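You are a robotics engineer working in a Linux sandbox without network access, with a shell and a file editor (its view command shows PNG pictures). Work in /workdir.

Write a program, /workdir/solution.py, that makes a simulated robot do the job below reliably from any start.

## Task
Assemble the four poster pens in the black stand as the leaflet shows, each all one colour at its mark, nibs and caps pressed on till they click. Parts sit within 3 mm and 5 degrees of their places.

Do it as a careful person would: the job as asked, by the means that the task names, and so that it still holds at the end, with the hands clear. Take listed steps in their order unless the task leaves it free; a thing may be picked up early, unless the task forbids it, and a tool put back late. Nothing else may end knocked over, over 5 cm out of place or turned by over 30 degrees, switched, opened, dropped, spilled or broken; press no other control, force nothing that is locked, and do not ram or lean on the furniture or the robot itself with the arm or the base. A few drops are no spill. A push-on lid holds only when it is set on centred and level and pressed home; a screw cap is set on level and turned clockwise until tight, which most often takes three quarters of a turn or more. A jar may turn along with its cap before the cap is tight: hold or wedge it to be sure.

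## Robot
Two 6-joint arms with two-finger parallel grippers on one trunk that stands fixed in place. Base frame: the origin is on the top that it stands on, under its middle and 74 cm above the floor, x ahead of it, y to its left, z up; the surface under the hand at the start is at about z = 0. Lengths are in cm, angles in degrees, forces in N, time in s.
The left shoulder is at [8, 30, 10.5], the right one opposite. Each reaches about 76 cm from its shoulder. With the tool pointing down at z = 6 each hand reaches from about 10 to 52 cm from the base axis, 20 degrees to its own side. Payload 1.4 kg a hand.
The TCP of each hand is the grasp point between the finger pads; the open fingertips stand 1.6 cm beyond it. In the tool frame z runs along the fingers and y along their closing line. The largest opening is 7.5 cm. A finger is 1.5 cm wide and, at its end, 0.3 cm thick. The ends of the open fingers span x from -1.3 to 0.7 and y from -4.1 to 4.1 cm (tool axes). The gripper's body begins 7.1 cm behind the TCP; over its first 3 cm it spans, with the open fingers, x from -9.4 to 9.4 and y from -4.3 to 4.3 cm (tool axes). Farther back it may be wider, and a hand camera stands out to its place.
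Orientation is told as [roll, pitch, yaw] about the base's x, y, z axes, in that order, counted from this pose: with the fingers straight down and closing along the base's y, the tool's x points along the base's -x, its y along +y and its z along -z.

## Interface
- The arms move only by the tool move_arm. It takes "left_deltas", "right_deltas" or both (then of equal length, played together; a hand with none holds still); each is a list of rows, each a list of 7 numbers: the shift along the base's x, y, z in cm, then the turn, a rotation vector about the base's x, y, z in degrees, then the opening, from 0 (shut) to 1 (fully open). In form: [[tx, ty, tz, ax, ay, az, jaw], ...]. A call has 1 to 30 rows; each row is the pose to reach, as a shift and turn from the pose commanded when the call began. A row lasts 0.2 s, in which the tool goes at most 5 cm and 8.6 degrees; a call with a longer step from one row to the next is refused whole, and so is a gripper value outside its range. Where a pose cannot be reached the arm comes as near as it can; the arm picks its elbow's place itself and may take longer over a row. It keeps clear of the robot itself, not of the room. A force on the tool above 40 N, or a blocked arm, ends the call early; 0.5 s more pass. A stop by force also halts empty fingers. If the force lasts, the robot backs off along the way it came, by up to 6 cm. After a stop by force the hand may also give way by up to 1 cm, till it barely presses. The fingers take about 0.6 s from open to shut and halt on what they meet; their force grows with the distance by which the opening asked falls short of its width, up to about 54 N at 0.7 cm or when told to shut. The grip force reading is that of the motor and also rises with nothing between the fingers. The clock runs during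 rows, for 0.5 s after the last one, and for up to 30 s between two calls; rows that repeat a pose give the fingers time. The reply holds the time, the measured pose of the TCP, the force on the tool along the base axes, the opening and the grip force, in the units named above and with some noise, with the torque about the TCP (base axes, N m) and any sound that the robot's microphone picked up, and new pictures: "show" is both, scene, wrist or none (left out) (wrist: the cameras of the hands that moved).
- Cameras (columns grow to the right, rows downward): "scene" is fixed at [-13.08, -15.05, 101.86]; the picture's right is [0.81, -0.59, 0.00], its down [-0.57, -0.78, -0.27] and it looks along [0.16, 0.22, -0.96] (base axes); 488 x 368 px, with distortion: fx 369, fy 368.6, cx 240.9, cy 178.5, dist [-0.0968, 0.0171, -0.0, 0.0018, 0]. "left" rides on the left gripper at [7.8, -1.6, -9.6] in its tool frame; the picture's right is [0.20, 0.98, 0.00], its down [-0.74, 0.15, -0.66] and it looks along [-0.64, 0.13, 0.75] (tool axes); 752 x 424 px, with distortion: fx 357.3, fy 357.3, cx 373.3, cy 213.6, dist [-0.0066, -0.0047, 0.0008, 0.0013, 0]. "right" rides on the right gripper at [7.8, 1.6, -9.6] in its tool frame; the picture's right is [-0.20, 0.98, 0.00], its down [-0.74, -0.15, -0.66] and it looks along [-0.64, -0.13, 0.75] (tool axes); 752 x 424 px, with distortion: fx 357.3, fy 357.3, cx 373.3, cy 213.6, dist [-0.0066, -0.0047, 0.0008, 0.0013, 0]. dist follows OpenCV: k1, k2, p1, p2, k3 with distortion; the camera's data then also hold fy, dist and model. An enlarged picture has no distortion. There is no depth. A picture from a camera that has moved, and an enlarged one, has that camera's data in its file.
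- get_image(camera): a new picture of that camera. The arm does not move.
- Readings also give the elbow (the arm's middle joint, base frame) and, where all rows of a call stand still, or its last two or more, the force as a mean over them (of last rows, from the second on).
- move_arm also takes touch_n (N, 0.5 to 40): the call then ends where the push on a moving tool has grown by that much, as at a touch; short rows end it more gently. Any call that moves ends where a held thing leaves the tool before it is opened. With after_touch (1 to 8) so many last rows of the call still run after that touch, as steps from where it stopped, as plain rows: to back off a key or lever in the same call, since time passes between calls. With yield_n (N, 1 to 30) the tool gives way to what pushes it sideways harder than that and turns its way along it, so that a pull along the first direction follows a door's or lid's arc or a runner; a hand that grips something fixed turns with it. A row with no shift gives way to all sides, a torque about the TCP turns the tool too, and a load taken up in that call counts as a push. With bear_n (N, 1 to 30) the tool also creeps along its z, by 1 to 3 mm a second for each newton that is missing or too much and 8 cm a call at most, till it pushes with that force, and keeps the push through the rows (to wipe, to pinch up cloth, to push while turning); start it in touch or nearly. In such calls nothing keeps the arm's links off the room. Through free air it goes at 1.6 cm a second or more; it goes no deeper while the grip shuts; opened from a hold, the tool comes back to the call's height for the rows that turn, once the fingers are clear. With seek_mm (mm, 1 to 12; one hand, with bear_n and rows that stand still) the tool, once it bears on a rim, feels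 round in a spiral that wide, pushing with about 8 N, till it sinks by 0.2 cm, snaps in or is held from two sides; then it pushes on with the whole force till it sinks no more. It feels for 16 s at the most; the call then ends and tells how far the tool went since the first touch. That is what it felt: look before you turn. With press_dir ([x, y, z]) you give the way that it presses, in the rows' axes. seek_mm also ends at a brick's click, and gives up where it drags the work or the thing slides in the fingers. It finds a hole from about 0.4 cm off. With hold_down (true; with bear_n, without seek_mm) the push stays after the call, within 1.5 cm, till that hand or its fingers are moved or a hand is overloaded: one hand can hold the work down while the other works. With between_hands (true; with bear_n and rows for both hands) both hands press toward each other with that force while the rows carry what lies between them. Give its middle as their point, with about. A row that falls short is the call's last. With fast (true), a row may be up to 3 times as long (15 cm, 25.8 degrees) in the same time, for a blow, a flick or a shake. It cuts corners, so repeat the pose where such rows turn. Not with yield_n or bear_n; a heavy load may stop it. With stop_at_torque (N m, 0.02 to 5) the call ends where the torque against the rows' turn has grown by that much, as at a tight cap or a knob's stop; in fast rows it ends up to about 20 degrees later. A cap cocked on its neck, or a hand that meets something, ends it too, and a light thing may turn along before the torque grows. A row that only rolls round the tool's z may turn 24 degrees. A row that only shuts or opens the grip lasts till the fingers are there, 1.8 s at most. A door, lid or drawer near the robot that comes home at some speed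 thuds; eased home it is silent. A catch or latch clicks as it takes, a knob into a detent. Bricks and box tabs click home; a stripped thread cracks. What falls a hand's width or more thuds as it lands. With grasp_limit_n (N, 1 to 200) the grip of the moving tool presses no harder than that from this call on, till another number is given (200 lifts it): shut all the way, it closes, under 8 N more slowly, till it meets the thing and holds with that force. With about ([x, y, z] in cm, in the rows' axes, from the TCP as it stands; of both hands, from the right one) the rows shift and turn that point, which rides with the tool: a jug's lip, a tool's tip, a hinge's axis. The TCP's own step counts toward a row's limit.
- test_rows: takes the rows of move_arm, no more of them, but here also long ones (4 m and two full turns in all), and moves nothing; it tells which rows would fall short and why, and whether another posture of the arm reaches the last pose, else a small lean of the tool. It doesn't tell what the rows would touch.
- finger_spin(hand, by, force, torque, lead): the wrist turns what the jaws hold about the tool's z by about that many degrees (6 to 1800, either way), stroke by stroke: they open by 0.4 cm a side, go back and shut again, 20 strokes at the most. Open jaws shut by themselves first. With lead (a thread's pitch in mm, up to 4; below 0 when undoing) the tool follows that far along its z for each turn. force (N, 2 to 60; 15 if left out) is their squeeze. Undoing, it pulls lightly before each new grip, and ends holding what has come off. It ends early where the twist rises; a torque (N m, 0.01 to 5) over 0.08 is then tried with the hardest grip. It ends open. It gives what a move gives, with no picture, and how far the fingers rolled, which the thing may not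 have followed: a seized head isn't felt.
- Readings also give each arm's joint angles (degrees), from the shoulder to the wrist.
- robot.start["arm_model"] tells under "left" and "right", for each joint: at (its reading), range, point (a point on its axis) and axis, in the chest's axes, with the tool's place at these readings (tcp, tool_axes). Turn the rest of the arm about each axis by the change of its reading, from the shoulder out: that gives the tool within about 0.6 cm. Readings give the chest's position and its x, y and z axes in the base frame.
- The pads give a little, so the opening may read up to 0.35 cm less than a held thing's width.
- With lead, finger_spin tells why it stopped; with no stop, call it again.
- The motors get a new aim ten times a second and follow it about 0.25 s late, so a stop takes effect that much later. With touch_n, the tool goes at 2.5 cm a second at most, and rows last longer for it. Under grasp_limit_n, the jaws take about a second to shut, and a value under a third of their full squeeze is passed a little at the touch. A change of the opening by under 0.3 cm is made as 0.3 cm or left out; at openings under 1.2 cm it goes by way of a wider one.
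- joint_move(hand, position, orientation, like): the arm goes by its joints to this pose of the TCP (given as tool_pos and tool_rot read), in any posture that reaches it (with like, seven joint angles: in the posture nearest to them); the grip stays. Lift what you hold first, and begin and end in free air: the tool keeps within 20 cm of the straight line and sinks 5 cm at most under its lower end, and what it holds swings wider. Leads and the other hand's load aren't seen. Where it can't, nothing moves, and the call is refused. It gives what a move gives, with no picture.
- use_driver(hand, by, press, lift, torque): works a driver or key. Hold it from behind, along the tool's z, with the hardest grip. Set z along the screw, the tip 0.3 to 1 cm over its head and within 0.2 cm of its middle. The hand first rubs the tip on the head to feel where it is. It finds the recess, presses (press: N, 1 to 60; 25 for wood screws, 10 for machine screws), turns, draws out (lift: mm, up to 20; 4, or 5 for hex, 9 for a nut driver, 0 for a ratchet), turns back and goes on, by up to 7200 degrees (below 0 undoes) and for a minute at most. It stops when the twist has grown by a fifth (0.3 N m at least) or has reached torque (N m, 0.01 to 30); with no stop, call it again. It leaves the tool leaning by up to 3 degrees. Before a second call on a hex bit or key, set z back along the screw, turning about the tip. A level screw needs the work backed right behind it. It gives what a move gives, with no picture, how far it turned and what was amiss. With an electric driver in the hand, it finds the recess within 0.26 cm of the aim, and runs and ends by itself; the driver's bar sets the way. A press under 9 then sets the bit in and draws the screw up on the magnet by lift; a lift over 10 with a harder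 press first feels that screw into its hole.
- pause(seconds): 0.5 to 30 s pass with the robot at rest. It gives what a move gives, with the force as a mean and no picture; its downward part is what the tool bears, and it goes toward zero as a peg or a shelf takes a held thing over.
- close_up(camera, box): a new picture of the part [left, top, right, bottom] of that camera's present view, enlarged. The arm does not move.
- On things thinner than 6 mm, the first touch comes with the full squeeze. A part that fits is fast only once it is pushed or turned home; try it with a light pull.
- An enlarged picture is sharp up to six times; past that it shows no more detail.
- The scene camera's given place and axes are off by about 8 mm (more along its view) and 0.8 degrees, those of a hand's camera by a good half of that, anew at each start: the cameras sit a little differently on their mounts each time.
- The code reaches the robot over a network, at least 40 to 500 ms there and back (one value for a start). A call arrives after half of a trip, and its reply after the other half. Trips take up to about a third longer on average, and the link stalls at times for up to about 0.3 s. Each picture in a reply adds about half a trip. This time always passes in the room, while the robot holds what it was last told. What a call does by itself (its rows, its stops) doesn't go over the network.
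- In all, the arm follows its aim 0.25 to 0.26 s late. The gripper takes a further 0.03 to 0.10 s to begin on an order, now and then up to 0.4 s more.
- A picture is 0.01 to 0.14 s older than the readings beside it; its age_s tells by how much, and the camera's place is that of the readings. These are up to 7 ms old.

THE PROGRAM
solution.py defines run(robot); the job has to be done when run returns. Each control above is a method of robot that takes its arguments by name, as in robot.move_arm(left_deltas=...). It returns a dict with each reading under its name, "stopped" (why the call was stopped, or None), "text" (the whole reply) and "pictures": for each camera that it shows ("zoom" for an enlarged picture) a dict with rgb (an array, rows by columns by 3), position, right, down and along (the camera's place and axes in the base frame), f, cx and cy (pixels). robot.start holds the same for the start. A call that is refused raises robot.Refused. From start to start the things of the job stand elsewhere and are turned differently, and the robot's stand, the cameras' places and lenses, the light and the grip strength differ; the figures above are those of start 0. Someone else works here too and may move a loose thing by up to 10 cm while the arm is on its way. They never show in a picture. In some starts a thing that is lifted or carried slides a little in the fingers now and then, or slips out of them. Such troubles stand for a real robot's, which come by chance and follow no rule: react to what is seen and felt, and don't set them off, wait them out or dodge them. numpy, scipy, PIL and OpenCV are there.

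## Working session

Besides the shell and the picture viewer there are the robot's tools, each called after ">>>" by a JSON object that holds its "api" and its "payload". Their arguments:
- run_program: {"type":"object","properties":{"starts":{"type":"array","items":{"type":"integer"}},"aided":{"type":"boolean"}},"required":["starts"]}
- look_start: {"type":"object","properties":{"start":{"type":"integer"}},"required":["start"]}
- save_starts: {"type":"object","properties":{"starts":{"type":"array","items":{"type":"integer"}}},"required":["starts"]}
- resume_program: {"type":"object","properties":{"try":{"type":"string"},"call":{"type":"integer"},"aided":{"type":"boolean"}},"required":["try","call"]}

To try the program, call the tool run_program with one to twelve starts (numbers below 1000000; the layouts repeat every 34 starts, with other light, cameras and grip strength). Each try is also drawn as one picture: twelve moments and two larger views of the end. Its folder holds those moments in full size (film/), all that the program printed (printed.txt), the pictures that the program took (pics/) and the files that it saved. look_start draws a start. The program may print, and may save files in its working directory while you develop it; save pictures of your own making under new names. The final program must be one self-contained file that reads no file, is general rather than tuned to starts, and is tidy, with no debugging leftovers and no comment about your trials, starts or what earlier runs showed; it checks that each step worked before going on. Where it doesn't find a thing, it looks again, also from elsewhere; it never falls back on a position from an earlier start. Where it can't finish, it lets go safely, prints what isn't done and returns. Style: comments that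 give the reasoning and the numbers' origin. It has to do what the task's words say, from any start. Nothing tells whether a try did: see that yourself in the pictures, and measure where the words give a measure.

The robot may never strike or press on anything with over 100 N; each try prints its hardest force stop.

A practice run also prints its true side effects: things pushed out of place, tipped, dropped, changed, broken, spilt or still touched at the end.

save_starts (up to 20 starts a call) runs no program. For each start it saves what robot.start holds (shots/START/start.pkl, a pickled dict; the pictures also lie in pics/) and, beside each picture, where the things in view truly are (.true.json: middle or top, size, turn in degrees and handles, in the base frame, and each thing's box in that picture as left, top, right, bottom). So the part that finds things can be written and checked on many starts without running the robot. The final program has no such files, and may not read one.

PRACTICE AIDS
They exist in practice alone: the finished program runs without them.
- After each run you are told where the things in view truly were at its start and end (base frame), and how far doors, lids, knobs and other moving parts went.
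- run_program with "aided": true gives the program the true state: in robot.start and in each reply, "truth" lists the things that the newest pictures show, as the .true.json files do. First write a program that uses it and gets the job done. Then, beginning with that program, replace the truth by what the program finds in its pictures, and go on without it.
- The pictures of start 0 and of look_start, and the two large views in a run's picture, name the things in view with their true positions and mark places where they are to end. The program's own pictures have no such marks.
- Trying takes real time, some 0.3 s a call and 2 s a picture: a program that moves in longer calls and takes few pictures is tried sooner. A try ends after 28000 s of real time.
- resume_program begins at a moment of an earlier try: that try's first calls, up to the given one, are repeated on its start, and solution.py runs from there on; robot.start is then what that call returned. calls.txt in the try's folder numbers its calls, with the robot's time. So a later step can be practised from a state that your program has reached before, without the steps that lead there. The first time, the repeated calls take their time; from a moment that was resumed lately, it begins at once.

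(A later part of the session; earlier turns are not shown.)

View /workdir/tmp/a.png

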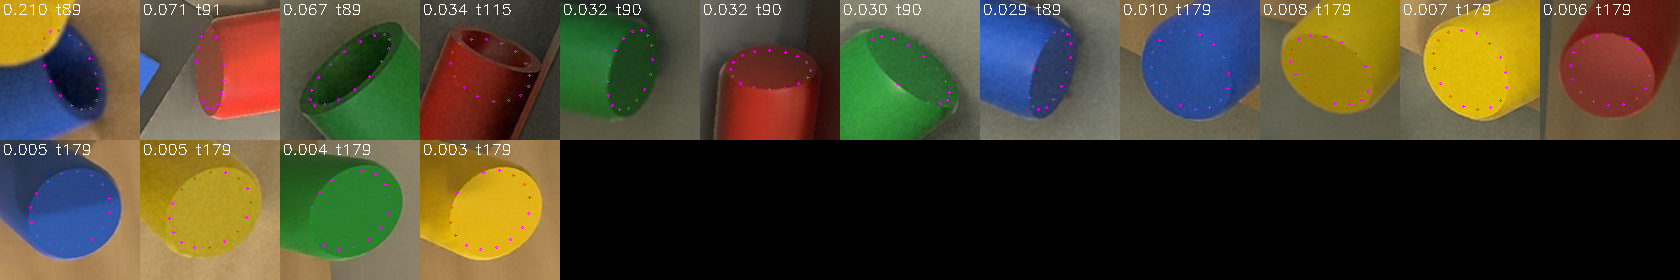

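```bash
cd /workdir && ls && wc -l src/*.py dev/*.py && cat dev/mk.sh && cat src/10_geom.py src/20_space.py
```

```text
__pycache__
dev
pics
runs
shots
solution.py
src
start0
tmp
   158 src/10_geom.py
   192 src/20_space.py
   192 src/30_view.py
   181 src/35_colour.py
   133 src/40_arm.py
   100 src/45_calib.py
   129 src/50_parts.py
   256 src/55_find.py
   314 src/60_cell.py
   144 src/70_grips.py
   352 src/80_job.py
    67 dev/ana.py
    79 dev/base.py
     2 dev/blob.py
    29 dev/chk.py
    37 dev/common.py
    25 dev/e1.py
    34 dev/e2.py
    31 dev/e3.py
    10 dev/e4.py
    29 dev/e5.py
     8 dev/e6.py
     9 dev/e7.py
    15 dev/e8.py
    28 dev/e9.py
     8 dev/ed.py
    12 dev/fake.py
    13 dev/full.py
    53 dev/off.py
     9 dev/shots.py
     8 dev/sv.py
  2657 total
#!/bin/bash
cd /workdir; cat src/*.py dev/common.py "$@" > solution.py; python3 -m py_compile solution.py
import contextlib
import functools
import itertools

import cv2
import numpy as np
from scipy.optimize import least_squares
from scipy.spatial.transform import Rotation

# ------------------------------------------------------------------------------------------------
# Poses (4 x 4 matrices; cm and degrees throughout)
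# ------------------------------------------------------------------------------------------------

X, Y, Z = np.eye(3)


def pose(rotation=np.eye(3), place=(0, 0, 0)):
    rotation, place = np.asarray(rotation, float), np.asarray(place, float)
    out = np.zeros(np.broadcast_shapes(rotation.shape[:-2], place.shape[:-1]) + (4, 4))
    out[..., :3, :3], out[..., :3, 3], out[..., 3, 3] = rotation, place, 1
    return out


def shift(place):
    return pose(place=place)


def turn(axis, degrees):
    """Pose(s) turned about the coordinate axis 0, 1 or 2."""
    angle = np.radians(degrees)
    out = np.zeros(np.shape(angle) + (4, 4)) + np.eye(4)
    i, j = (axis + 1) % 3, (axis + 2) % 3
    out[..., i, i] = out[..., j, j] = np.cos(angle)
    out[..., j, i], out[..., i, j] = np.sin(angle), -np.sin(angle)
    return out


def inverse(a):
    return np.linalg.inv(a)


def carry(a, points):
    """Points (n x 3) taken through the pose(s) a."""
    return np.asarray(points, float) @ np.swapaxes(a[..., :3, :3], -1, -2) + a[..., None, :3, 3]


def twist(six):
    """The pose of a shift and a rotation vector."""
    six = np.asarray(six, float)
    return pose(Rotation.from_rotvec(six[..., 3:], degrees=True).as_matrix(), six[..., :3])


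def untwist(a):
    return np.concatenate([a[..., :3, 3], Rotation.from_matrix(a[..., :3, :3]).as_rotvec(degrees=True)], -1)


def step_between(a, b):
    """Shift and turn, both in base axes, that lead from pose a to pose b."""
    return untwist(pose(b[..., :3, :3] @ np.swapaxes(a[..., :3, :3], -1, -2), b[..., :3, 3] - a[..., :3, 3]))


def stepped(a, six):
    """The pose a after such a shift and turn."""
    move = twist(six)
    return pose(move[..., :3, :3] @ a[..., :3, :3], a[..., :3, 3] + move[..., :3, 3])


def length(v):
    return np.linalg.norm(v, axis=-1)


def unit(v):
    return v / np.maximum(length(v), 1e-12)[..., None]


def angle_between(u, v):
    return np.degrees(np.arccos(np.clip((unit(u) * unit(v)).sum(-1), -1, 1)))


def along(axis, place):
    """A pose at place whose z is the given axis and whose y is level."""
    axis = unit(np.asarray(axis, float))
    heading = np.degrees(np.arctan2(axis[..., 1], axis[..., 0]))
    return shift(place) @ turn(2, heading) @ turn(1, angle_between(axis, Z))


def grid(*axes):
    return np.stack(np.meshgrid(*axes, indexing="ij"), -1).reshape(-1, len(axes)).astype(float)


# ------------------------------------------------------------------------------------------------
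# The arms' kinematics. Lengths and ranges are those of robot.start["arm_model"], with the joints
# counted alike for both arms: heading, shoulder, elbow, wrist pitch, wrist side tilt, roll.
# ------------------------------------------------------------------------------------------------

SIDES = {"left": 1, "right": -1}
FINGERS_DOWN = pose(np.diag([-1.0, 1.0, -1.0]))
UPPER_ARM, FOREARM, WRIST = 26.4, np.hypot(24.5, 6.0), 7.4
FOREARM_BEND = np.degrees(np.arctan2(6.0, 24.5))
WRIST_TO_TCP = np.array([4.4, 0, 16.63])
# The wrist's side tilt stays 10 degrees short of its range, where it is singular; the heading keeps
# the arms off what is behind the robot.
JOINT_RANGE = np.array([[-125, 125], [-60, 100], [25, 175], [-88, 88], [-78, 78], [-118, 118]], float)
# Servo stiffness in N cm per degree: 80 and 10 N m/rad, measured by pressing on the table.
STIFFNESS = np.radians([8000, 8000, 8000, 1000, 1000, 1000])
# What the links bend beyond the reading, in degrees per N cm, measured with the hand cameras.
GIVE = np.array([3, 3, 3, 35, 40, 40]) * 1e-4


def links(side, q):
    """The frames after each of the six joints, and the tool's frame."""
    q = np.asarray(q, float)
    heading = shift([6, 30 * SIDES[side], 10.5]) @ turn(2, q[..., 0])
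    shoulder = heading @ shift([2, 0, 0]) @ turn(1, q[..., 1])
    elbow = shoulder @ shift([0, 0, UPPER_ARM]) @ turn(1, q[..., 2] - FOREARM_BEND)
    pitch = elbow @ shift([0, 0, FOREARM]) @ turn(1, q[..., 3] + FOREARM_BEND - 180)
    tilt = pitch @ shift([0, 0, -WRIST]) @ turn(0, q[..., 4])
    roll = tilt @ turn(2, q[..., 5])
    return heading, shoulder, elbow, pitch, tilt, roll, roll @ FINGERS_DOWN @ shift(WRIST_TO_TCP)


def forward(side, q):
    return links(side, q)[-1]


def backward(side, tool):
    """Joint angles for the tool pose(s); NaN where it is out of reach."""
    wrist = tool[..., :3, 3] - tool[..., :3, :3] @ WRIST_TO_TCP - [6, 30 * SIDES[side], 10.5]
    heading = np.degrees(np.arctan2(wrist[..., 1], wrist[..., 0]))
    m = turn(2, -heading) @ tool @ FINGERS_DOWN
    pitch = np.arctan2(m[..., 0, 2], m[..., 2, 2]) + np.pi
    out = np.hypot(wrist[..., 0], wrist[..., 1]) - 2 - WRIST * np.sin(pitch)
    up = wrist[..., 2] - WRIST * np.cos(pitch)
    cosine = (out**2 + up**2 - UPPER_ARM**2 - FOREARM**2) / (2 * UPPER_ARM * FOREARM)
    bend = np.arccos(np.where(abs(cosine) < 1, cosine, np.nan))
    shoulder = np.arctan2(out, up) - np.arctan2(FOREARM * np.sin(bend), UPPER_ARM + FOREARM * np.cos(bend))
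    elbow = bend + np.radians(FOREARM_BEND)
    angles = [np.radians(heading), shoulder, elbow, pitch - shoulder - elbow,
              -np.arcsin(np.clip(m[..., 1, 2], -1, 1)), np.arctan2(m[..., 1, 0], m[..., 1, 1])]
    return np.degrees(np.stack(angles, -1))


def joint_room(q):
    """Degrees left to the nearest end of a joint's range."""
    return np.nan_to_num(np.minimum(q - JOINT_RANGE[:, 0], JOINT_RANGE[:, 1] - q), nan=-99).min(-1)


def torques(frames, point, force):
    """The joint torques (N cm) with which the arm exerts this force at this point."""
    return np.stack([(f[..., :3, axis] * np.cross(point - f[..., :3, 3], force)).sum(-1)
                     for f, axis in zip(frames, (2, 1, 1, 1, 0, 2))], -1)


def sag(q):
    """How far the joints give under the hand's weight (about 12 N, 6 cm past the wrist), unread."""
    frames = links("left", q)
    return -GIVE * torques(frames, carry(frames[5], [[0, 0, -6]])[..., 0, :], 12 * Z)


# ------------------------------------------------------------------------------------------------
# Clearance and path planning. The arm is a cloud of balls (x, y, z, radius); the room is boxes and
# rods with a signed distance. The hand's shape was measured in pictures of it from the side.
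# ------------------------------------------------------------------------------------------------

FINGER_FRONT = 0.6  # tool x of the fingers' straight edge, on the camera's side
FINGER_Z = np.array([1.6, 1.45, 1.0, 0.0, -1.0, -1.5, -2.0, -3.0, -4.0, -5.0, -5.3, -6.2])
FINGER_BACK = np.array([-0.65, -0.8, -1.2, -2.05, -3.0, -3.45, -3.9, -4.95, -6.3, -8.7, -9.5, -9.5])
FINGER_THICK = np.array([0.2, 0.29, 0.38, 0.55, 0.72, 0.88, 1.09, 1.5, 1.91, 2.32, 2.45, 2.45])
FINGERTIP, FULL_OPENING = np.array([0, 0, 1.6]), 7.5
HAND_TRAVEL = np.array([0.7, 0.7, 0.6, 0.45, 0.35, 0.22])  # the most, in cm for a degree of each joint


def finger_at(z):
    """Back edge and thickness of a finger at the tool's z."""
    return np.interp(-z, -FINGER_Z, FINGER_BACK), np.interp(-z, -FINGER_Z, FINGER_THICK)


def ball_chain(start, end, radius, count):
    return np.c_[np.linspace(start, end, count), np.full(count, radius)]


def hand_balls(side, opening):
    balls = []
    for z in (1.6, 1.0, 0.3, -0.5, -1.4, -2.3, -3.2, -4.2, -5.2, -6.2):
        back, thick = finger_at(z)
        across = np.linspace(back, FINGER_FRONT, int((FINGER_FRONT - back) / (0.9 if z > -2 else 1.6)) + 2)
        depths = (0, thick) if z > -4.5 else (thick,)
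        balls += [(x, s * (opening / 2 + d), z, 0) for x in across for s in (-1, 1) for d in depths]
    rail = np.c_[grid([-8.3, -6.3, -4.4, -2.5, -0.8], [-3.3, -1.1, 1.1, 3.3], [-7.3]), np.full(20, 1.2)]
    camera = np.array([8.7, -1.8 * SIDES[side], -10.8])
    return np.vstack([balls, rail, ball_chain([-4.4, 0, -10], [-4.4, 0, -19], 3.1, 5),
                      ball_chain([-8, 0, -9.5], [-8, 0, -10], 2.0, 1),
                      ball_chain([-1, 0, -12.4], camera, 0.9, 7), ball_chain(camera, camera, 2.0, 1)])


LINK_BALLS = {1: ball_chain([0, 0, 13], [0, 0, UPPER_ARM], 3.6, 5),
              2: np.vstack([ball_chain([-4, 0, 0], [0, 0, FOREARM], 3.6, 8), [[-1, 0, 0, 5.5]]]),
              3: np.array([[6.5, 0, -WRIST, 3.6], [3, 0, -3, 3.6]])}


def arm_balls(frames, hand):
    """Centres and radii of the hand's balls, and of the other links' balls."""
    centres = np.concatenate([carry(frames[k], balls[:, :3]) for k, balls in LINK_BALLS.items()], -2)
    return (carry(frames[-1], hand[:, :3]), hand[:, 3]), (centres, np.vstack(list(LINK_BALLS.values()))[:, 3])


class Box:
    colour = None

    def __init__(self, middle, size, margin=0.0):
        self.pose, self.into, self.half, self.margin = middle, inverse(middle), np.asarray(size) / 2, margin
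        self.middle, self.span = middle[:3, 3], length(self.half) + margin

    def distance(self, points):
        out = abs(points @ self.into[:3, :3].T + self.into[:3, 3]) - self.half
        return length(np.maximum(out, 0)) + np.minimum(out.max(-1), 0) - self.margin


class Rod:
    """A cylinder with flat ends."""

    def __init__(self, start, end, radius, colour=None):
        start, end = np.asarray(start, float), np.asarray(end, float)
        self.middle, self.axis, self.half = (start + end) / 2, unit(end - start), length(end - start) / 2
        self.radius, self.span, self.colour = radius, np.hypot(self.half, radius), colour

    def distance(self, points):
        offset = points - self.middle
        lengthwise = offset @ self.axis
        across = np.sqrt(np.maximum((offset**2).sum(-1) - lengthwise**2, 0)) - self.radius
        beyond = abs(lengthwise) - self.half
        return np.hypot(np.maximum(across, 0), np.maximum(beyond, 0)) + np.minimum(np.maximum(across, beyond), 0)


def capsule(start, end, radius):
    start, end = np.asarray(start, float), np.asarray(end, float)
    return Box(along(end - start, (start + end) / 2), (0, 0, length(end - start)), radius)


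def robot_body():
    """The mast, which leans back, and the arms' feet."""
    solids = [Rod([0, 0, 0], [0, 0, 9], 5.0), Rod([0, 0, 8], [-22, 0, 85], 2.4)]
    for y in (30, -30):
        solids += [Box(shift([5.6, y, 0.2]), (8, 20.5, 0.6)), Rod([6, y, 0], [6, y, 14], 4.2)]
    return solids


# Where the robot refuses to go, judging by its readings (mapped with test_rows): round the mast and
# the feet, and round the upper arm in that one's frame.
BARRED = [Box(shift([-0.3, 0, 0]), (6, 6, 14), 2.6), capsule([0, 0, 8], [-22, 0, 85], 2.3)]
BARRED += [solid for y in (30, -30) for solid in (Box(shift([5.6, y, 0]), (6.2, 18.6, 10), 1.2), capsule([6, y, 0], [6, y, 11], 4.4))]
BARRED_ARM = [capsule([0, 0, -0.5], [0, 0, UPPER_ARM], 4.4), capsule([0, -3.7, 0], [0, 3.7, 0], 2.3)]


def least_gap(centres, radii, solids, room):
    """For each cloud of balls: its distance from the solids, where that is less than room."""
    centres, room = centres.astype(np.float32), room.copy()
    low, high = centres.min(1) - radii.max(), centres.max(1) + radii.max()
    for solid in solids:
        near = length(solid.middle - np.clip(solid.middle, low, high)) < solid.span + room
        if near.any():
            room[near] = np.minimum(room[near], (solid.distance(centres[near]) - radii).min(1))
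    return room


class Space:
    """Clearance of one arm, with a given opening and what it holds, among fixed solids."""

    FAR = 3.0  # more clearance than this is of no interest

    def __init__(self, arm, opening, solids, loaded):
        self.arm, self.solids, self.bare = arm, solids, hand_balls(arm.side, opening)
        self.hand = np.vstack([self.bare, arm.part.shape.balls(arm.held)]) if loaded else self.bare

    def gaps(self, q, fingertips=True):
        """For each posture: its distances from the things and from the barred room."""
        q = np.atleast_2d(q)
        room = np.full((len(q), 2), -9.0)
        valid = np.flatnonzero(joint_room(q) > 0)
        hand = self.hand if fingertips else self.hand[self.hand[:, 2] < -1.5]
        for first in range(0, len(valid), 200):
            chunk = valid[first:first + 200]
            room[chunk] = np.c_[self.from_things(q[chunk], hand), self.from_barred(q[chunk])]
        return room

    def clearance(self, q, fingertips=True):
        return self.gaps(q, fingertips).min(1)

    def from_things(self, q, hand):
        room = np.full(len(q), self.FAR)
        for centres, radii in arm_balls(self.arm.true_links(q), hand):
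            room = least_gap(centres, radii, self.solids, np.minimum(room, (centres[..., 2] - radii).min(1)))
        return room

    def from_barred(self, q):
        """The barred room has its own margin, so the distance from it counts double."""
        frames = links(self.arm.side, q)
        hand, arm = arm_balls(frames, self.bare)
        room = least_gap(carry(inverse(frames[1]), hand[0]), hand[1], BARRED_ARM, np.full(len(q), self.FAR / 2))
        room = least_gap(*hand, BARRED, least_gap(*arm, BARRED[:2], room))
        for refused in self.arm.refused:
            room = np.minimum(room, length((q - refused) * HAND_TRAVEL) - 1.5)
        return 2 * room

    def sweep(self, a, b):
        """Joint poses from a to b, about a centimetre of the hand's travel apart."""
        travel = length((b - a) * HAND_TRAVEL)
        return np.linspace(a, b, int(travel) + 2)

    def path(self, start, goal, random):
        """Way points from start to goal by two random trees, or None."""
        ends = np.array([start, goal])
        end_room = self.gaps(ends)

        def free(a, b):
            # 1.5 cm covers the arm's lag at speed; near a tight end, that end's clearance has to do.
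            q = self.sweep(a, b)
            apart = abs(q[:, None] - ends).max(-1, keepdims=True)
            need = np.minimum(1.5, (end_room - 0.1 + 0.08 * np.maximum(apart - 2, 0)).min(1))
            return all((self.gaps(q[k::4]) >= need[k::4]).all() for k in range(min(4, len(q))))

        def branch(tree, k):
            return [] if k < 0 else branch(tree, tree[k][1]) + [tree[k][0]]

        way = [start, goal] if free(start, goal) else None
        trees = [[(start, -1)], [(goal, -1)]]
        for count in range(0 if way else 500):
            mine, other = trees[count % 2], trees[1 - count % 2]
            # Most ways lead over the things, so the samples lean towards a raised, bent-back arm.
            aim = ends[count % 2] + random.uniform(0, 1) * (ends[1 - count % 2] - ends[count % 2])
            aim = aim + ([0, -6, -14, -14, 0, 0] + random.normal(size=6) * 12) * random.uniform(0.3, 1.5 + count / 100)
            aim = np.clip(aim, JOINT_RANGE[:, 0] + 2, JOINT_RANGE[:, 1] - 2)
            k = int(np.argmin([length(node - aim) for node, _ in mine]))
            aim = mine[k][0] + (aim - mine[k][0]) * min(1, random.uniform(10, 60) / length(aim - mine[k][0]))
            if not free(mine[k][0], aim):
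                continue
            mine.append((aim, k))
            j = int(np.argmin([length(node - aim) for node, _ in other]))
            if free(aim, other[j][0]):
                way = branch(mine, len(mine) - 1) + branch(other, j)[::-1]
                way = way[::-1] if count % 2 else way
                break
        k = 0
        while way and k < len(way) - 2:
            if free(way[k], way[k + 2]):
                del way[k + 1]
            else:
                k += 1
        return way
```

```bash
cd /workdir && cat src/30_view.py src/35_colour.py src/40_arm.py
```

```text
# ------------------------------------------------------------------------------------------------
# Pictures, and fitting a known shape to their edges
# ------------------------------------------------------------------------------------------------

GAMMA = 1.8
CACHED_VIEWS = 12
COLOURS = ("red", "yellow", "green", "blue")


def nominal_mount(side):
    """The hand camera in the tool frame, as the robot's description gives it."""
    s = SIDES[side]
    axes = np.array([[0.203 * s, 0.979, 0], [-0.739, 0.153 * s, -0.657], [-0.643, 0.133 * s, 0.754]]).T
    return pose(Rotation.from_matrix(axes).as_matrix(), [7.82, -1.63 * s, -9.62])


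class Lens:
    def __init__(self, picture):
        self.f = np.array([picture["f"], picture.get("fy", picture["f"])])
        self.centre = np.array([picture["cx"], picture["cy"]])
        self.dist = np.asarray(picture.get("dist", np.zeros(5)), float)
        self.size = np.array(picture["rgb"].shape[1::-1])

    def pixels(self, points):
        """Where points of the camera's frame appear; far outside if they are behind it."""
        xy = np.clip(points[..., :2] / np.maximum(points[..., 2:], 1e-3), -1.6, 1.6)
        if self.dist.any():
            k1, k2, p1, p2, k3 = self.dist
            r2, cross = (xy**2).sum(-1, keepdims=True), 2 * xy[..., :1] * xy[..., 1:]
            xy = xy * (1 + r2 * (k1 + r2 * (k2 + r2 * k3))) + cross * [p1, p2] + (r2 + 2 * xy**2) * [p2, p1]
        return xy * self.f + self.centre

    def inside(self, px, border=2):
        return ((px >= border) & (px <= self.size - 1 - border)).all(-1)


def behind_hand(points, eye, opening, margin=0.12):
    """Which points of the tool frame the fingers or the rail hide from the camera at eye."""
    depth = np.maximum(points[..., 2:] - eye[2], 1e-6)
    # Each ray is tested where it passes the fingers' front face, and at fixed heights.
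    front = eye[2] + depth * (eye[0] - FINGER_FRONT) / np.maximum(eye[0] - points[..., :1], 1e-6)
    z = np.concatenate([np.clip(front, -6.2, 1.6), 0 * front + np.linspace(1.6 + margin, -6.2, 24)], -1)
    back, thick = finger_at(z)
    share = (z - eye[2]) / depth
    x = eye[0] + share * (points[..., :1] - eye[0])
    y = abs(eye[1] + share * (points[..., 1:2] - eye[1])) - opening / 2
    solid = (x < FINGER_FRONT + margin) & (x > back - margin) & (y > -margin) & (y < thick + margin)
    solid[..., -1] |= (x[..., -1] < FINGER_FRONT - 2.6) & (y[..., -1] < 2.6)
    return (solid & (share < 1)).any(-1) | (points[..., 2] < -6)


class View(Lens):
    """A hand camera's picture with the arm's readings, placed by the arm's calibration."""

    def __init__(self, picture, arm):
        super().__init__(picture)
        self.arm, self.q, self.opening = arm, arm.q.copy(), arm.opening
        self.rgb, self.white = picture["rgb"], arm.white
        self.zoom = self.f[0] / arm.lens.f[0]
        self.place()

    def place(self):
        frames = self.arm.true_links(self.q)
        self.tool, self.upper_arm = frames[6], Rod(*carry(frames[1], [0 * Z, UPPER_ARM * Z]), 3.9)
        self.camera = self.tool @ self.arm.mount

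    @property
    @functools.lru_cache(CACHED_VIEWS)
    def smooth(self):
        return cv2.GaussianBlur(self.rgb.astype(np.float32), (0, 0), 0.8)

    @property
    @functools.lru_cache(CACHED_VIEWS)
    def light(self):
        """The picture in linear light, where blur spreads an edge evenly to both sides."""
        return cv2.GaussianBlur(np.float32(np.arange(256) ** GAMMA)[self.rgb], (0, 0), 0.8)

    def eye_in(self, at):
        return carry(inverse(at), self.camera[None, :3, 3])[0]

    def project(self, points):
        into = inverse(self.camera)
        return self.pixels(points @ into[:3, :3].T + into[:3, 3])

    def sees(self, points, solids=(), margin=0.12):
        """Which points are in the picture and hidden neither by the arm nor by these solids."""
        into = inverse(self.tool)
        seen = self.inside(self.project(points))
        seen &= ~behind_hand(points @ into[:3, :3].T + into[:3, 3], self.arm.mount[:3, 3], self.opening, margin)
        return seen & ~in_shadow(points, self.camera[:3, 3], [self.upper_arm, *solids], margin)


def in_shadow(points, eye, solids, margin):
    """Which points have one of the solids between them and the eye (by marching along the rays)."""
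    flat = points.reshape(-1, 3)
    hidden = np.zeros(len(flat), bool)
    way, far = unit(eye - flat), length(eye - flat)
    for solid in solids:
        closest = np.clip(((solid.middle - flat) * way).sum(-1), 0, far)
        near = np.flatnonzero(~hidden & (length(flat + way * closest[:, None] - solid.middle) < solid.span + margin))
        gone = np.maximum(closest[near] - solid.span, 3 * margin + 0.1)
        for _ in range(24):
            if not len(near):
                break
            gap = solid.distance(flat[near] + way[near] * gone[:, None])
            hidden[near[gap < margin]] = True
            gone = gone + np.maximum(gap, 0.15)
            on = (gap >= margin) & (gone < np.minimum(far[near], closest[near] + solid.span))
            near, gone = near[on], gone[on]
    return hidden.reshape(points.shape[:-1])


def sample(image, px):
    """The image at sub-pixel places (any shape of n x m x 2, or n x 2)."""
    flat = px.reshape(-1, 2).astype(np.float32)
    padded = np.resize(flat, (len(flat) // 1000 + 1, 1000, 2))
    values = cv2.remap(image, padded, None, cv2.INTER_LINEAR, borderMode=cv2.BORDER_REPLICATE)
    return values.reshape((-1,) + image.shape[2:])[:len(flat)].reshape(px.shape[:-1] + image.shape[2:])


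def find_edges(view, px, normal, reach, suits=None):
    """The best edge across each outline point: its offset in pixels and its weight (0 to 1).

    suits(inner, outer) rates the colours on the two sides of a candidate."""
    half = int(np.ceil(reach)) + 4
    offsets = np.arange(-half - 4, half + 0.1, 0.5)
    places = px[:, None] + normal[:, None] * offsets[:, None]
    lengthwise = normal[:, None, ::-1] * [1.5, -1.5]
    light = sum(sample(view.light, places + k * lengthwise) for k in (-1, 0, 1)) / 3
    profile = light ** (1 / GAMMA)
    slope = length(profile[:, 2:] - profile[:, :-2])[:, 4:-4]
    offsets, inner, outer = offsets[5:-5], profile[:, :-10], profile[:, 10:]
    # Contrast counts against the brightness, so that edges in the shade are found too.
    contrast = slope / (8 + 0.06 * length(profile[:, 5:-5]))
    merit = contrast / (contrast + 0.5) * (1 if suits is None else suits(inner, outer))
    peak = (slope >= np.roll(slope, 1, 1)) & (slope >= np.roll(slope, -1, 1)) & (abs(offsets) <= reach)
    best = np.argmax(merit * peak * np.exp(-0.5 * (offsets / reach) ** 2), 1)
    rows = np.arange(len(px))
    close = abs(offsets - offsets[best, None]) <= 2.5
    rise = (light[:, 2:] - light[:, :-2])[:, 4:-4]
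    slope = (rise * unit(rise[rows, best, None])).sum(-1) * close
    share = np.maximum(slope - 0.6 * slope.max(1, keepdims=True), 0) + 1e-9 * close
    weight = (merit * peak)[rows, best]
    return (share * offsets).sum(1) / share.sum(1), np.clip((weight - 0.12) / 0.45, 0, 1)


class Fit:
    """A fitted pose, its covariance (in its own axes) and the share of its outline that was found."""

    def __init__(self, at, covariance, found, count):
        self.pose, self.covariance, self.found, self.count = at, covariance, found, count


def fit_outline(views, outline, start, spread, reach, prior=None):
    """Moves a pose till the outline lies on the pictures' edges.

    outline(view, pose) gives the visible edge points, their tangents and outward directions (all
    in the shape's frame), and a colour test. spread is how far (cm and degrees, own axes) the pose
    may be from prior; reach is how far the edges may be at first, in cm."""
    at, prior = start, start if prior is None else prior
    stiffness = np.diag(1 / np.asarray(spread, float) ** 2)
    information, found, count = stiffness, 0.0, 0
    for shrink in (1, 1, 0.6, 0.35, 0.2, 0.1, 0):
        rows, misses, weights, windows = [], [], [], []
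        for view in views:
            points, tangents, outward, suits = outline(view, at)
            if not len(points):
                continue
            into = inverse(view.camera) @ at
            px = view.pixels(carry(into, points))
            normal = unit(view.pixels(carry(into, points + 0.01 * tangents)) - px)[:, ::-1] * [1, -1]
            normal *= np.sign(((view.pixels(carry(into, points + 0.01 * outward)) - px) * normal).sum(1))[:, None]
            window = np.clip(shrink * reach * view.f[0] / np.median(carry(into, points)[:, 2]), 2.0, 45)
            miss, weight = find_edges(view, px, normal, window, suits)
            nudged = view.pixels(carry(into @ twist(0.001 * np.eye(6)), points))
            rows.append((((nudged - px) * normal).sum(-1) / 0.001).T)
            misses.append(miss), weights.append(weight), windows.append(np.full(len(px), window))
        if not rows:
            break
        rows, misses, weights, windows = map(np.concatenate, (rows, misses, weights, windows))
        drift, move = untwist(inverse(prior) @ at), np.zeros(6)
        for scale in (1, 0.5, 0.3, 0.25, 0.25):
            left = misses - rows @ move
            # Neighbouring edge points share their errors, so each counts as if good to 1.5 pixels.
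            trust = weights / (1 + (left / (scale * windows + 0.2)) ** 2) ** 2 / 1.5**2
            information = (rows.T * trust) @ rows + stiffness
            move = np.linalg.solve(information, (rows.T * trust) @ misses - stiffness @ drift)
        at = at @ twist(move)
        found, count = np.mean((abs(misses - rows @ move) < 1.2) & (weights > 0.15)), len(misses)
    return Fit(at, np.linalg.inv(information), found, count)


# Hue (degrees), its tolerance and the least saturation of the four colours once the light's cast is
# taken out. Yellow needs the most saturation, to tell it from the wooden racks (hue 30, 0.2 to 0.5).
HUES = np.float32([0, 50, 130, 220])
HUE_TOLERANCE = np.float32([17, 14, 28, 24])
LEAST_SATURATION = np.float32([0.42, 0.52, 0.33, 0.33])
CLIPPED = 247
TINTS = unit(np.array([[2.0, -1, -1], [1, 1, -2], [-1, 2, -1], [-1, 0, 1]]))  # the colours' directions from grey


def ramp(value, low, high):
    return np.clip((value - low) / (high - low), 0, 1)


def white_of(rgb):
    """The light's colour: the table and the leaflet are grey and fill most of any picture."""
    pixels = rgb[::6, ::6].reshape(-1, 3).astype(float)
    top, low = pixels.max(1), pixels.min(1)
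    grey = (top > 70) & (top < 245) & (low > 0.62 * top)
    return np.median(pixels[grey] / top[grey, None], 0) if grey.sum() > 300 else None


def hsv_of(rgb, white):
    """Hue, saturation and value without the light's cast. Channels that sunlight has clipped are put
    back as in grey, or in a hue of 40 degrees, between those of wood and yellow."""
    clipped = np.moveaxis(rgb > CLIPPED, -1, 0)
    red, green, blue = np.moveaxis(np.asarray(rgb, np.float32) / np.float32(white) / 255, -1, 0)
    blue = np.maximum(blue, clipped[2] * np.minimum(red, green))
    green = np.maximum(green, clipped[1] * clipped[0] * blue)
    red = np.maximum(red, clipped[0] * (green + np.float32(0.48) * (green - blue)))
    return cv2.cvtColor(np.stack([red, green, blue], -1).reshape(1, -1, 3), cv2.COLOR_RGB2HSV).reshape(rgb.shape)


def colour_shares(rgb, white):
    """How well each pixel matches each of the four colours (last axis, 0 to 1)."""
    hsv = hsv_of(rgb, white)
    off_hue = abs((hsv[..., :1] - HUES + 180) % 360 - 180) / HUE_TOLERANCE
    shares = (ramp(off_hue, 1.25, 0.75) * ramp(hsv[..., 1:2] - LEAST_SATURATION, -0.08, 0.08)
              * ramp(hsv[..., 2:] * hsv[..., 1:2], 0.035, 0.08)).astype(np.float32)
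    # In the sun yellow bleaches to white, so glare may or may not be yellow.
    shares[..., 1] = np.maximum(shares[..., 1], 0.45 * (rgb[..., :2].min(-1) > CLIPPED))
    return shares


@functools.lru_cache(CACHED_VIEWS)
def shares_of(view):
    return colour_shares(view.smooth, view.white)


def brighter_outside(inner, outer):
    return ramp(outer.sum(-1) / (inner.sum(-1) + 1), 1.0, 1.25)


def finger_outline(view, _at=None):
    """The fingers' outer edges and tips, in the tool frame."""
    z = np.r_[np.linspace(1.4, 0, 12), np.linspace(-0.25, -4.8, 22)]
    points, tangents, outward = [], [], []
    for s in (-1, 1):
        edge, next_edge = (np.c_[np.full(len(z), FINGER_FRONT), s * (view.opening / 2 + finger_at(at)[1]), at]
                           for at in (z, z - 0.01))
        points += [edge, [[FINGER_FRONT - 0.08, s * (view.opening / 2 + y), 1.58] for y in (0.08, 0.11, 0.14, 0.17)]]
        tangents += [unit(next_edge - edge), [Y] * 4]
        outward += [[s * Y] * len(z), [Z] * 4]
    return np.vstack(points), np.vstack(tangents), np.vstack(outward), brighter_outside


def find_mount(views):
    """Where the camera sits on the hand (it is up to 1.3 cm off), from the fingers in its pictures."""
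    shifts = grid(*[np.arange(-1.56, 1.6, 0.12)] * 3)
    score = np.zeros(len(shifts))
    for view in views:
        points, tangents, outward, _ = finger_outline(view)
        into = inverse(view.arm.mount)
        px = view.pixels(carry(into, points))
        normal = unit(view.pixels(carry(into, points + 0.01 * tangents)) - px)[:, ::-1] * [1, -1]
        normal *= np.sign(((view.pixels(carry(into, points + 0.01 * outward)) - px) * normal).sum(1))[:, None]
        light = cv2.GaussianBlur(np.log(view.smooth.max(-1) + 20), (0, 0), 1.8 * view.zoom)
        slopes = np.dstack(np.gradient(light)[::-1]) * view.zoom
        moved = view.pixels(carry(into, points + shifts[:, None]))
        score += (np.clip((sample(slopes, moved) * normal).sum(-1), -0.04, 0.06) * view.inside(moved)).mean(1)
    tool = views[0].tool
    fit = fit_outline(views, finger_outline, tool @ shift(shifts[score.argmax()]), [0.5] * 3 + [0.3] * 3, 0.15, tool)
    return inverse(fit.pose) @ views[0].camera, fit.found


# ------------------------------------------------------------------------------------------------
# The stand. Its frame lies on the table under its middle, x along the row, the marks towards -y.
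# The measures come from enlarged pictures of it.
# ------------------------------------------------------------------------------------------------

STAND_SIZE = np.array([19.95, 7.16, 3.7])
SLOT_X = np.array([-7.5, -2.5, 2.5, 7.5])
HOLE_Y, HOLE_RADIUS = 0.41, 0.945
MARK_Y, MARK_SIZE, MARK_TOP = -2.19, np.array([2.783, 1.79]), 3.85


def rectangle(middle, size, count):
    """Points along a level rectangle's sides, with tangents and outward directions."""
    outward = np.repeat([X, Y, -X, -Y], count, 0)
    tangents = np.cross(Z, outward)
    lengthwise = np.tile(np.linspace(-0.88, 0.88, count), 4)[:, None]
    return middle + (outward + lengthwise * tangents) * np.r_[np.asarray(size) / 2, 0], tangents, outward


def circle(middle, radius, count):
    angles = 2 * np.pi * np.arange(count) / count
    outward = np.c_[np.cos(angles), np.sin(angles), np.zeros(count)]
    return middle + radius * outward, np.cross(Z, outward), outward


def stand_outline(solids=()):
    """For fit_outline; solids are what may hide parts of the stand."""

    def outline(view, at):
        eye = view.eye_in(at)
        pieces, kinds = [], []
        for colour, x in enumerate(SLOT_X):
            pieces += [rectangle([x, MARK_Y, MARK_TOP], MARK_SIZE, 9), circle([x, HOLE_Y, STAND_SIZE[2]], HOLE_RADIUS, 24)]
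            kinds += [colour] * 36 + [-1] * 24
        points, tangents, outward = rectangle([0, 0, STAND_SIZE[2]], STAND_SIZE[:2], 24)
        points[((eye - points) * outward).sum(1) > 0, 2] = 0
        pieces.append((points, tangents, outward))
        points, tangents, outward = (np.vstack(part) for part in zip(*pieces))
        seen = view.sees(carry(at, points), solids, 0.15)
        kinds = np.array(kinds + [-1] * 96)[seen]

        def suits(inner, outer):
            rows = np.arange(len(kinds))
            own = colour_shares(inner, view.white)[rows, :, kinds] * ramp(inner.max(-1) / (outer.max(-1) + 1), 1, 1.3)
            return np.where(kinds[:, None] >= 0, own, brighter_outside(inner, outer))

        return points[seen], tangents[seen], outward[seen], suits

    return outline


def blobs(view, least=25):
    """For each colour, the middles and areas of its patches in the picture."""
    found = []
    for colour in range(4):
        _, _, stats, middles = cv2.connectedComponentsWithStats((shares_of(view)[..., colour] > 0.5).astype(np.uint8))
        big = [k for k in np.argsort(-stats[:, 4]) if k and stats[k, 4] >= least][:12]
        found.append(middles[big])
    return found


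def on_plane(view, px, height):
    """The points at this height that lie behind these pixels (the slight distortion is ignored)."""
    rays = np.c_[(px - view.centre) / view.f, np.ones(len(px))] @ view.camera[:3, :3].T
    eye = view.camera[:3, 3]
    return eye + rays * ((height - eye[2]) / np.minimum(rays[:, 2], -1e-3))[:, None]


def find_stand(view):
    """Looks for the stand anywhere in a picture, even before the arm is calibrated."""
    spots = [on_plane(view, px, MARK_TOP) for px in blobs(view)]
    on_mark = np.vstack([grid([x - 0.9, x, x + 0.9], [MARK_Y - 0.4, MARK_Y + 0.4], [0]) for x in SLOT_X])
    black = np.vstack([grid([-5, 0, 5], [MARK_Y, HOLE_Y, 2.4], [0]), grid(SLOT_X, [HOLE_Y, 2.4], [0])])
    grey = np.median(view.smooth.max(-1))
    best, best_score = None, 0.6
    for i, j in itertools.combinations(range(4), 2):
        for a, b in itertools.product(spots[i], spots[j]):
            # An arm that is 2 cm off in height makes things look up to a fifth larger or smaller.
            scale = length(b - a) / (SLOT_X[j] - SLOT_X[i])
            if not 0.78 < scale < 1.3:
                continue
            heading = turn(2, np.degrees(np.arctan2(*(b - a)[1::-1])))
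            places = carry(shift(a) @ heading, scale * (np.vstack([on_mark, black]) - [SLOT_X[i], MARK_Y, 0]))
            seen, px = view.sees(places), view.project(places)
            match = sample(shares_of(view), px[:24])[np.arange(24), np.repeat(range(4), 6)] * seen[:24]
            dark = ramp(sample(view.smooth, px[24:]).max(-1) / grey, 1.0, 0.8)[seen[24:]]
            score = match.sum() / max(seen[:24].sum(), 20) * dark.sum() / max(len(dark), 8)
            if score > best_score:
                # Undo the scale by sliding the stand along the line of sight.
                eye, middle = view.camera[:3, 3], carry(shift(a) @ heading, [[-scale * SLOT_X[i], -scale * MARK_Y, 0]])[0]
                best, best_score = shift(eye + (middle - eye) / scale - MARK_TOP * Z) @ heading, score
    if best is None:
        return None
    fit = fit_outline([view], stand_outline(), best, [1.5] * 3 + [5] * 3, 0.7)
    return fit if fit.found > 0.5 and fit.count > 120 else None


# ------------------------------------------------------------------------------------------------
# One arm: its readings, its calibration and its moves
# ------------------------------------------------------------------------------------------------

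class Trouble(Exception):
    """A step did not work out; the caller looks again and retries."""


class Arm:
    def __init__(self, robot, side):
        self.robot, self.side = robot, side
        self.lens = Lens(robot.start["pictures"][side])
        self.white = np.ones(3)
        self.mount = self.finger_mount = nominal_mount(side)
        # The calibration, and a correction of it that holds where the hand is now.
        self.errors, self.base, self.local = np.zeros(6), np.eye(4), np.eye(4)
        self.part, self.held = None, None  # what it holds, and that thing's pose in the tool frame
        self.snapped = self.adrift = False
        self.refused = []  # postures at which the robot would not go on
        self.read(robot.start)
        self.command, self.jaw = self.q.copy(), self.opening

    def read(self, reply):
        turned = Rotation.from_euler("xyz", reply[self.side + "_tool_rot"], degrees=True).as_matrix()
        self.q = backward(self.side, pose(turned, reply[self.side + "_tool_pos"]) @ FINGERS_DOWN)
        self.opening = reply[self.side + "_gripper_width"]
        self.reply = reply
        self.snapped |= any(line.startswith("heard") and ("snap" in line or "click" in line)
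                            for line in reply.get("text", "").splitlines())

    def true_links(self, q):
        return [self.local @ self.base @ frame for frame in links(self.side, q + self.errors + sag(q))]

    def true_tool(self, q):
        return self.local @ self.base @ forward(self.side, q + self.errors + sag(q))

    def joints_for(self, tool):
        q = backward(self.side, inverse(self.local @ self.base) @ tool) - self.errors
        return q - sag(q - sag(q))

    @property
    def tool(self):
        return self.true_tool(self.q)

    def play(self, rows, jaw=None, **options):
        """Commands these joint poses, one every 0.2 s."""
        self.jaw = self.jaw if jaw is None else jaw
        for first in range(0, len(rows), 30):
            chunk = np.array(rows[first:first + 30])
            steps = step_between(forward(self.side, self.command), forward(self.side, chunk))
            deltas = np.c_[steps, np.full(len(chunk), np.clip(self.jaw / FULL_OPENING, 0, 1))].tolist()
            reply = self.robot.move_arm(**{self.side + "_deltas": deltas}, **options)
            self.read(reply)
            self.command = chunk[-1]
            note_text(reply, self)
            if reply["stopped"] or "out of reach" in reply["text"]:
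                note("STOP", [l for l in reply["text"].split("\n") if "reach" in l], reply["stopped"], chunk[-1])
                self.refused += [self.q.copy()] * ("robot's body" in reply["text"])
                self.command, self.adrift = self.q.copy(), True  # where the command stopped is not told
                return False
        return True

    def follow(self, way, speed=2.5):
        rows = []
        for a, b in zip(way, way[1:]):
            q = np.linspace(a, b, 20)
            steps = step_between(forward(self.side, q[:-1]), forward(self.side, q[1:]))
            count = int(19 * max(length(steps[:, :3]).max() / speed, length(steps[:, 3:]).max() / (2.8 * speed))) + 1
            rows += list(np.linspace(a, b, count + 1)[1:])
        if not self.play(rows + rows[-1:]):
            return False
        if self.adrift:  # only this control takes a pose rather than a step
            at = forward(self.side, self.command) @ FINGERS_DOWN
            angles = Rotation.from_matrix(at[:3, :3]).as_euler("xyz", degrees=True)
            with contextlib.suppress(self.robot.Refused):
                self.read(self.robot.joint_move(hand=self.side, position=at[:3, 3].tolist(), orientation=angles.tolist(),
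                                                like=list(self.reply[self.side + "_joint angles"])))
                note("resync", self.q - self.command)
                self.adrift = False
        return True

    def slide(self, goal, speed=0.8, **options):
        """Moves the tool along a straight line. The command keeps its lead over the reading, which is
        what gravity and friction take; so repeating the move makes up for what is left."""
        step = step_between(self.tool, goal)
        count = int(max(length(step[:3]), length(step[3:]) / 4) / speed) + 1
        rows = self.joints_for(stepped(self.tool, step * np.linspace(0, 1, count + 1)[1:, None]))
        if joint_room(rows).min() < -1:
            raise Trouble("the %s arm cannot reach" % self.side)
        if not self.play(rows[[*range(count), -1]] + self.command - self.q, **options):
            raise Trouble("the %s arm was stopped" % self.side)
        note_miss(self.miss(goal))
        return self.miss(goal)

    def miss(self, goal):
        """How far the held part's foot, or else the fingertips, still have to go."""
        point = [self.held[:3, 3] if self.part else FINGERTIP]
        return (carry(goal, point) - carry(self.tool, point))[0]

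    def settle(self, goal, within, tries):
        """Repeats a move till it ends near enough (sideways, in height): the joints stick and slip."""
        for _ in range(tries):
            miss = self.slide(goal)
            if length(miss[:2]) < within[0] and abs(miss[2]) < within[1]:
                return True
        return False

    def set_jaw(self, opening, **options):
        change = abs(opening - self.jaw)
        if 0.03 < change < 0.35:  # the gripper does not make small changes
            self.play([self.command], jaw=opening + 0.7)
        if change > 0.03 or options:
            self.play([self.command], jaw=opening, **options)

    def look(self):
        picture = self.robot.get_image(camera=self.side)["pictures"][self.side]
        white = white_of(picture["rgb"])
        self.white = self.white if white is None else white
        return View(picture, self)

    def zoom(self, px, times):
        half = self.lens.size / 2 / times
        middle = np.clip(px, half, self.lens.size - half)
        box = [int(v) for v in np.r_[middle - half, middle + half]]
        return View(self.robot.close_up(camera=self.side, box=box)["pictures"]["zoom"], self)

    def frame(self, points, margin):
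        """An enlarged picture of these points, with a margin in cm round them."""
        points = carry(inverse(self.tool @ self.mount), points)
        px, spare = self.lens.pixels(points), margin * self.lens.f / points[:, 2:]
        low, high = np.maximum((px - spare).min(0), 0), np.minimum((px + spare).max(0), self.lens.size)
        return self.zoom((low + high) / 2, np.clip((self.lens.size / np.maximum(high - low, 1)).min(), 1.2, 5))
```

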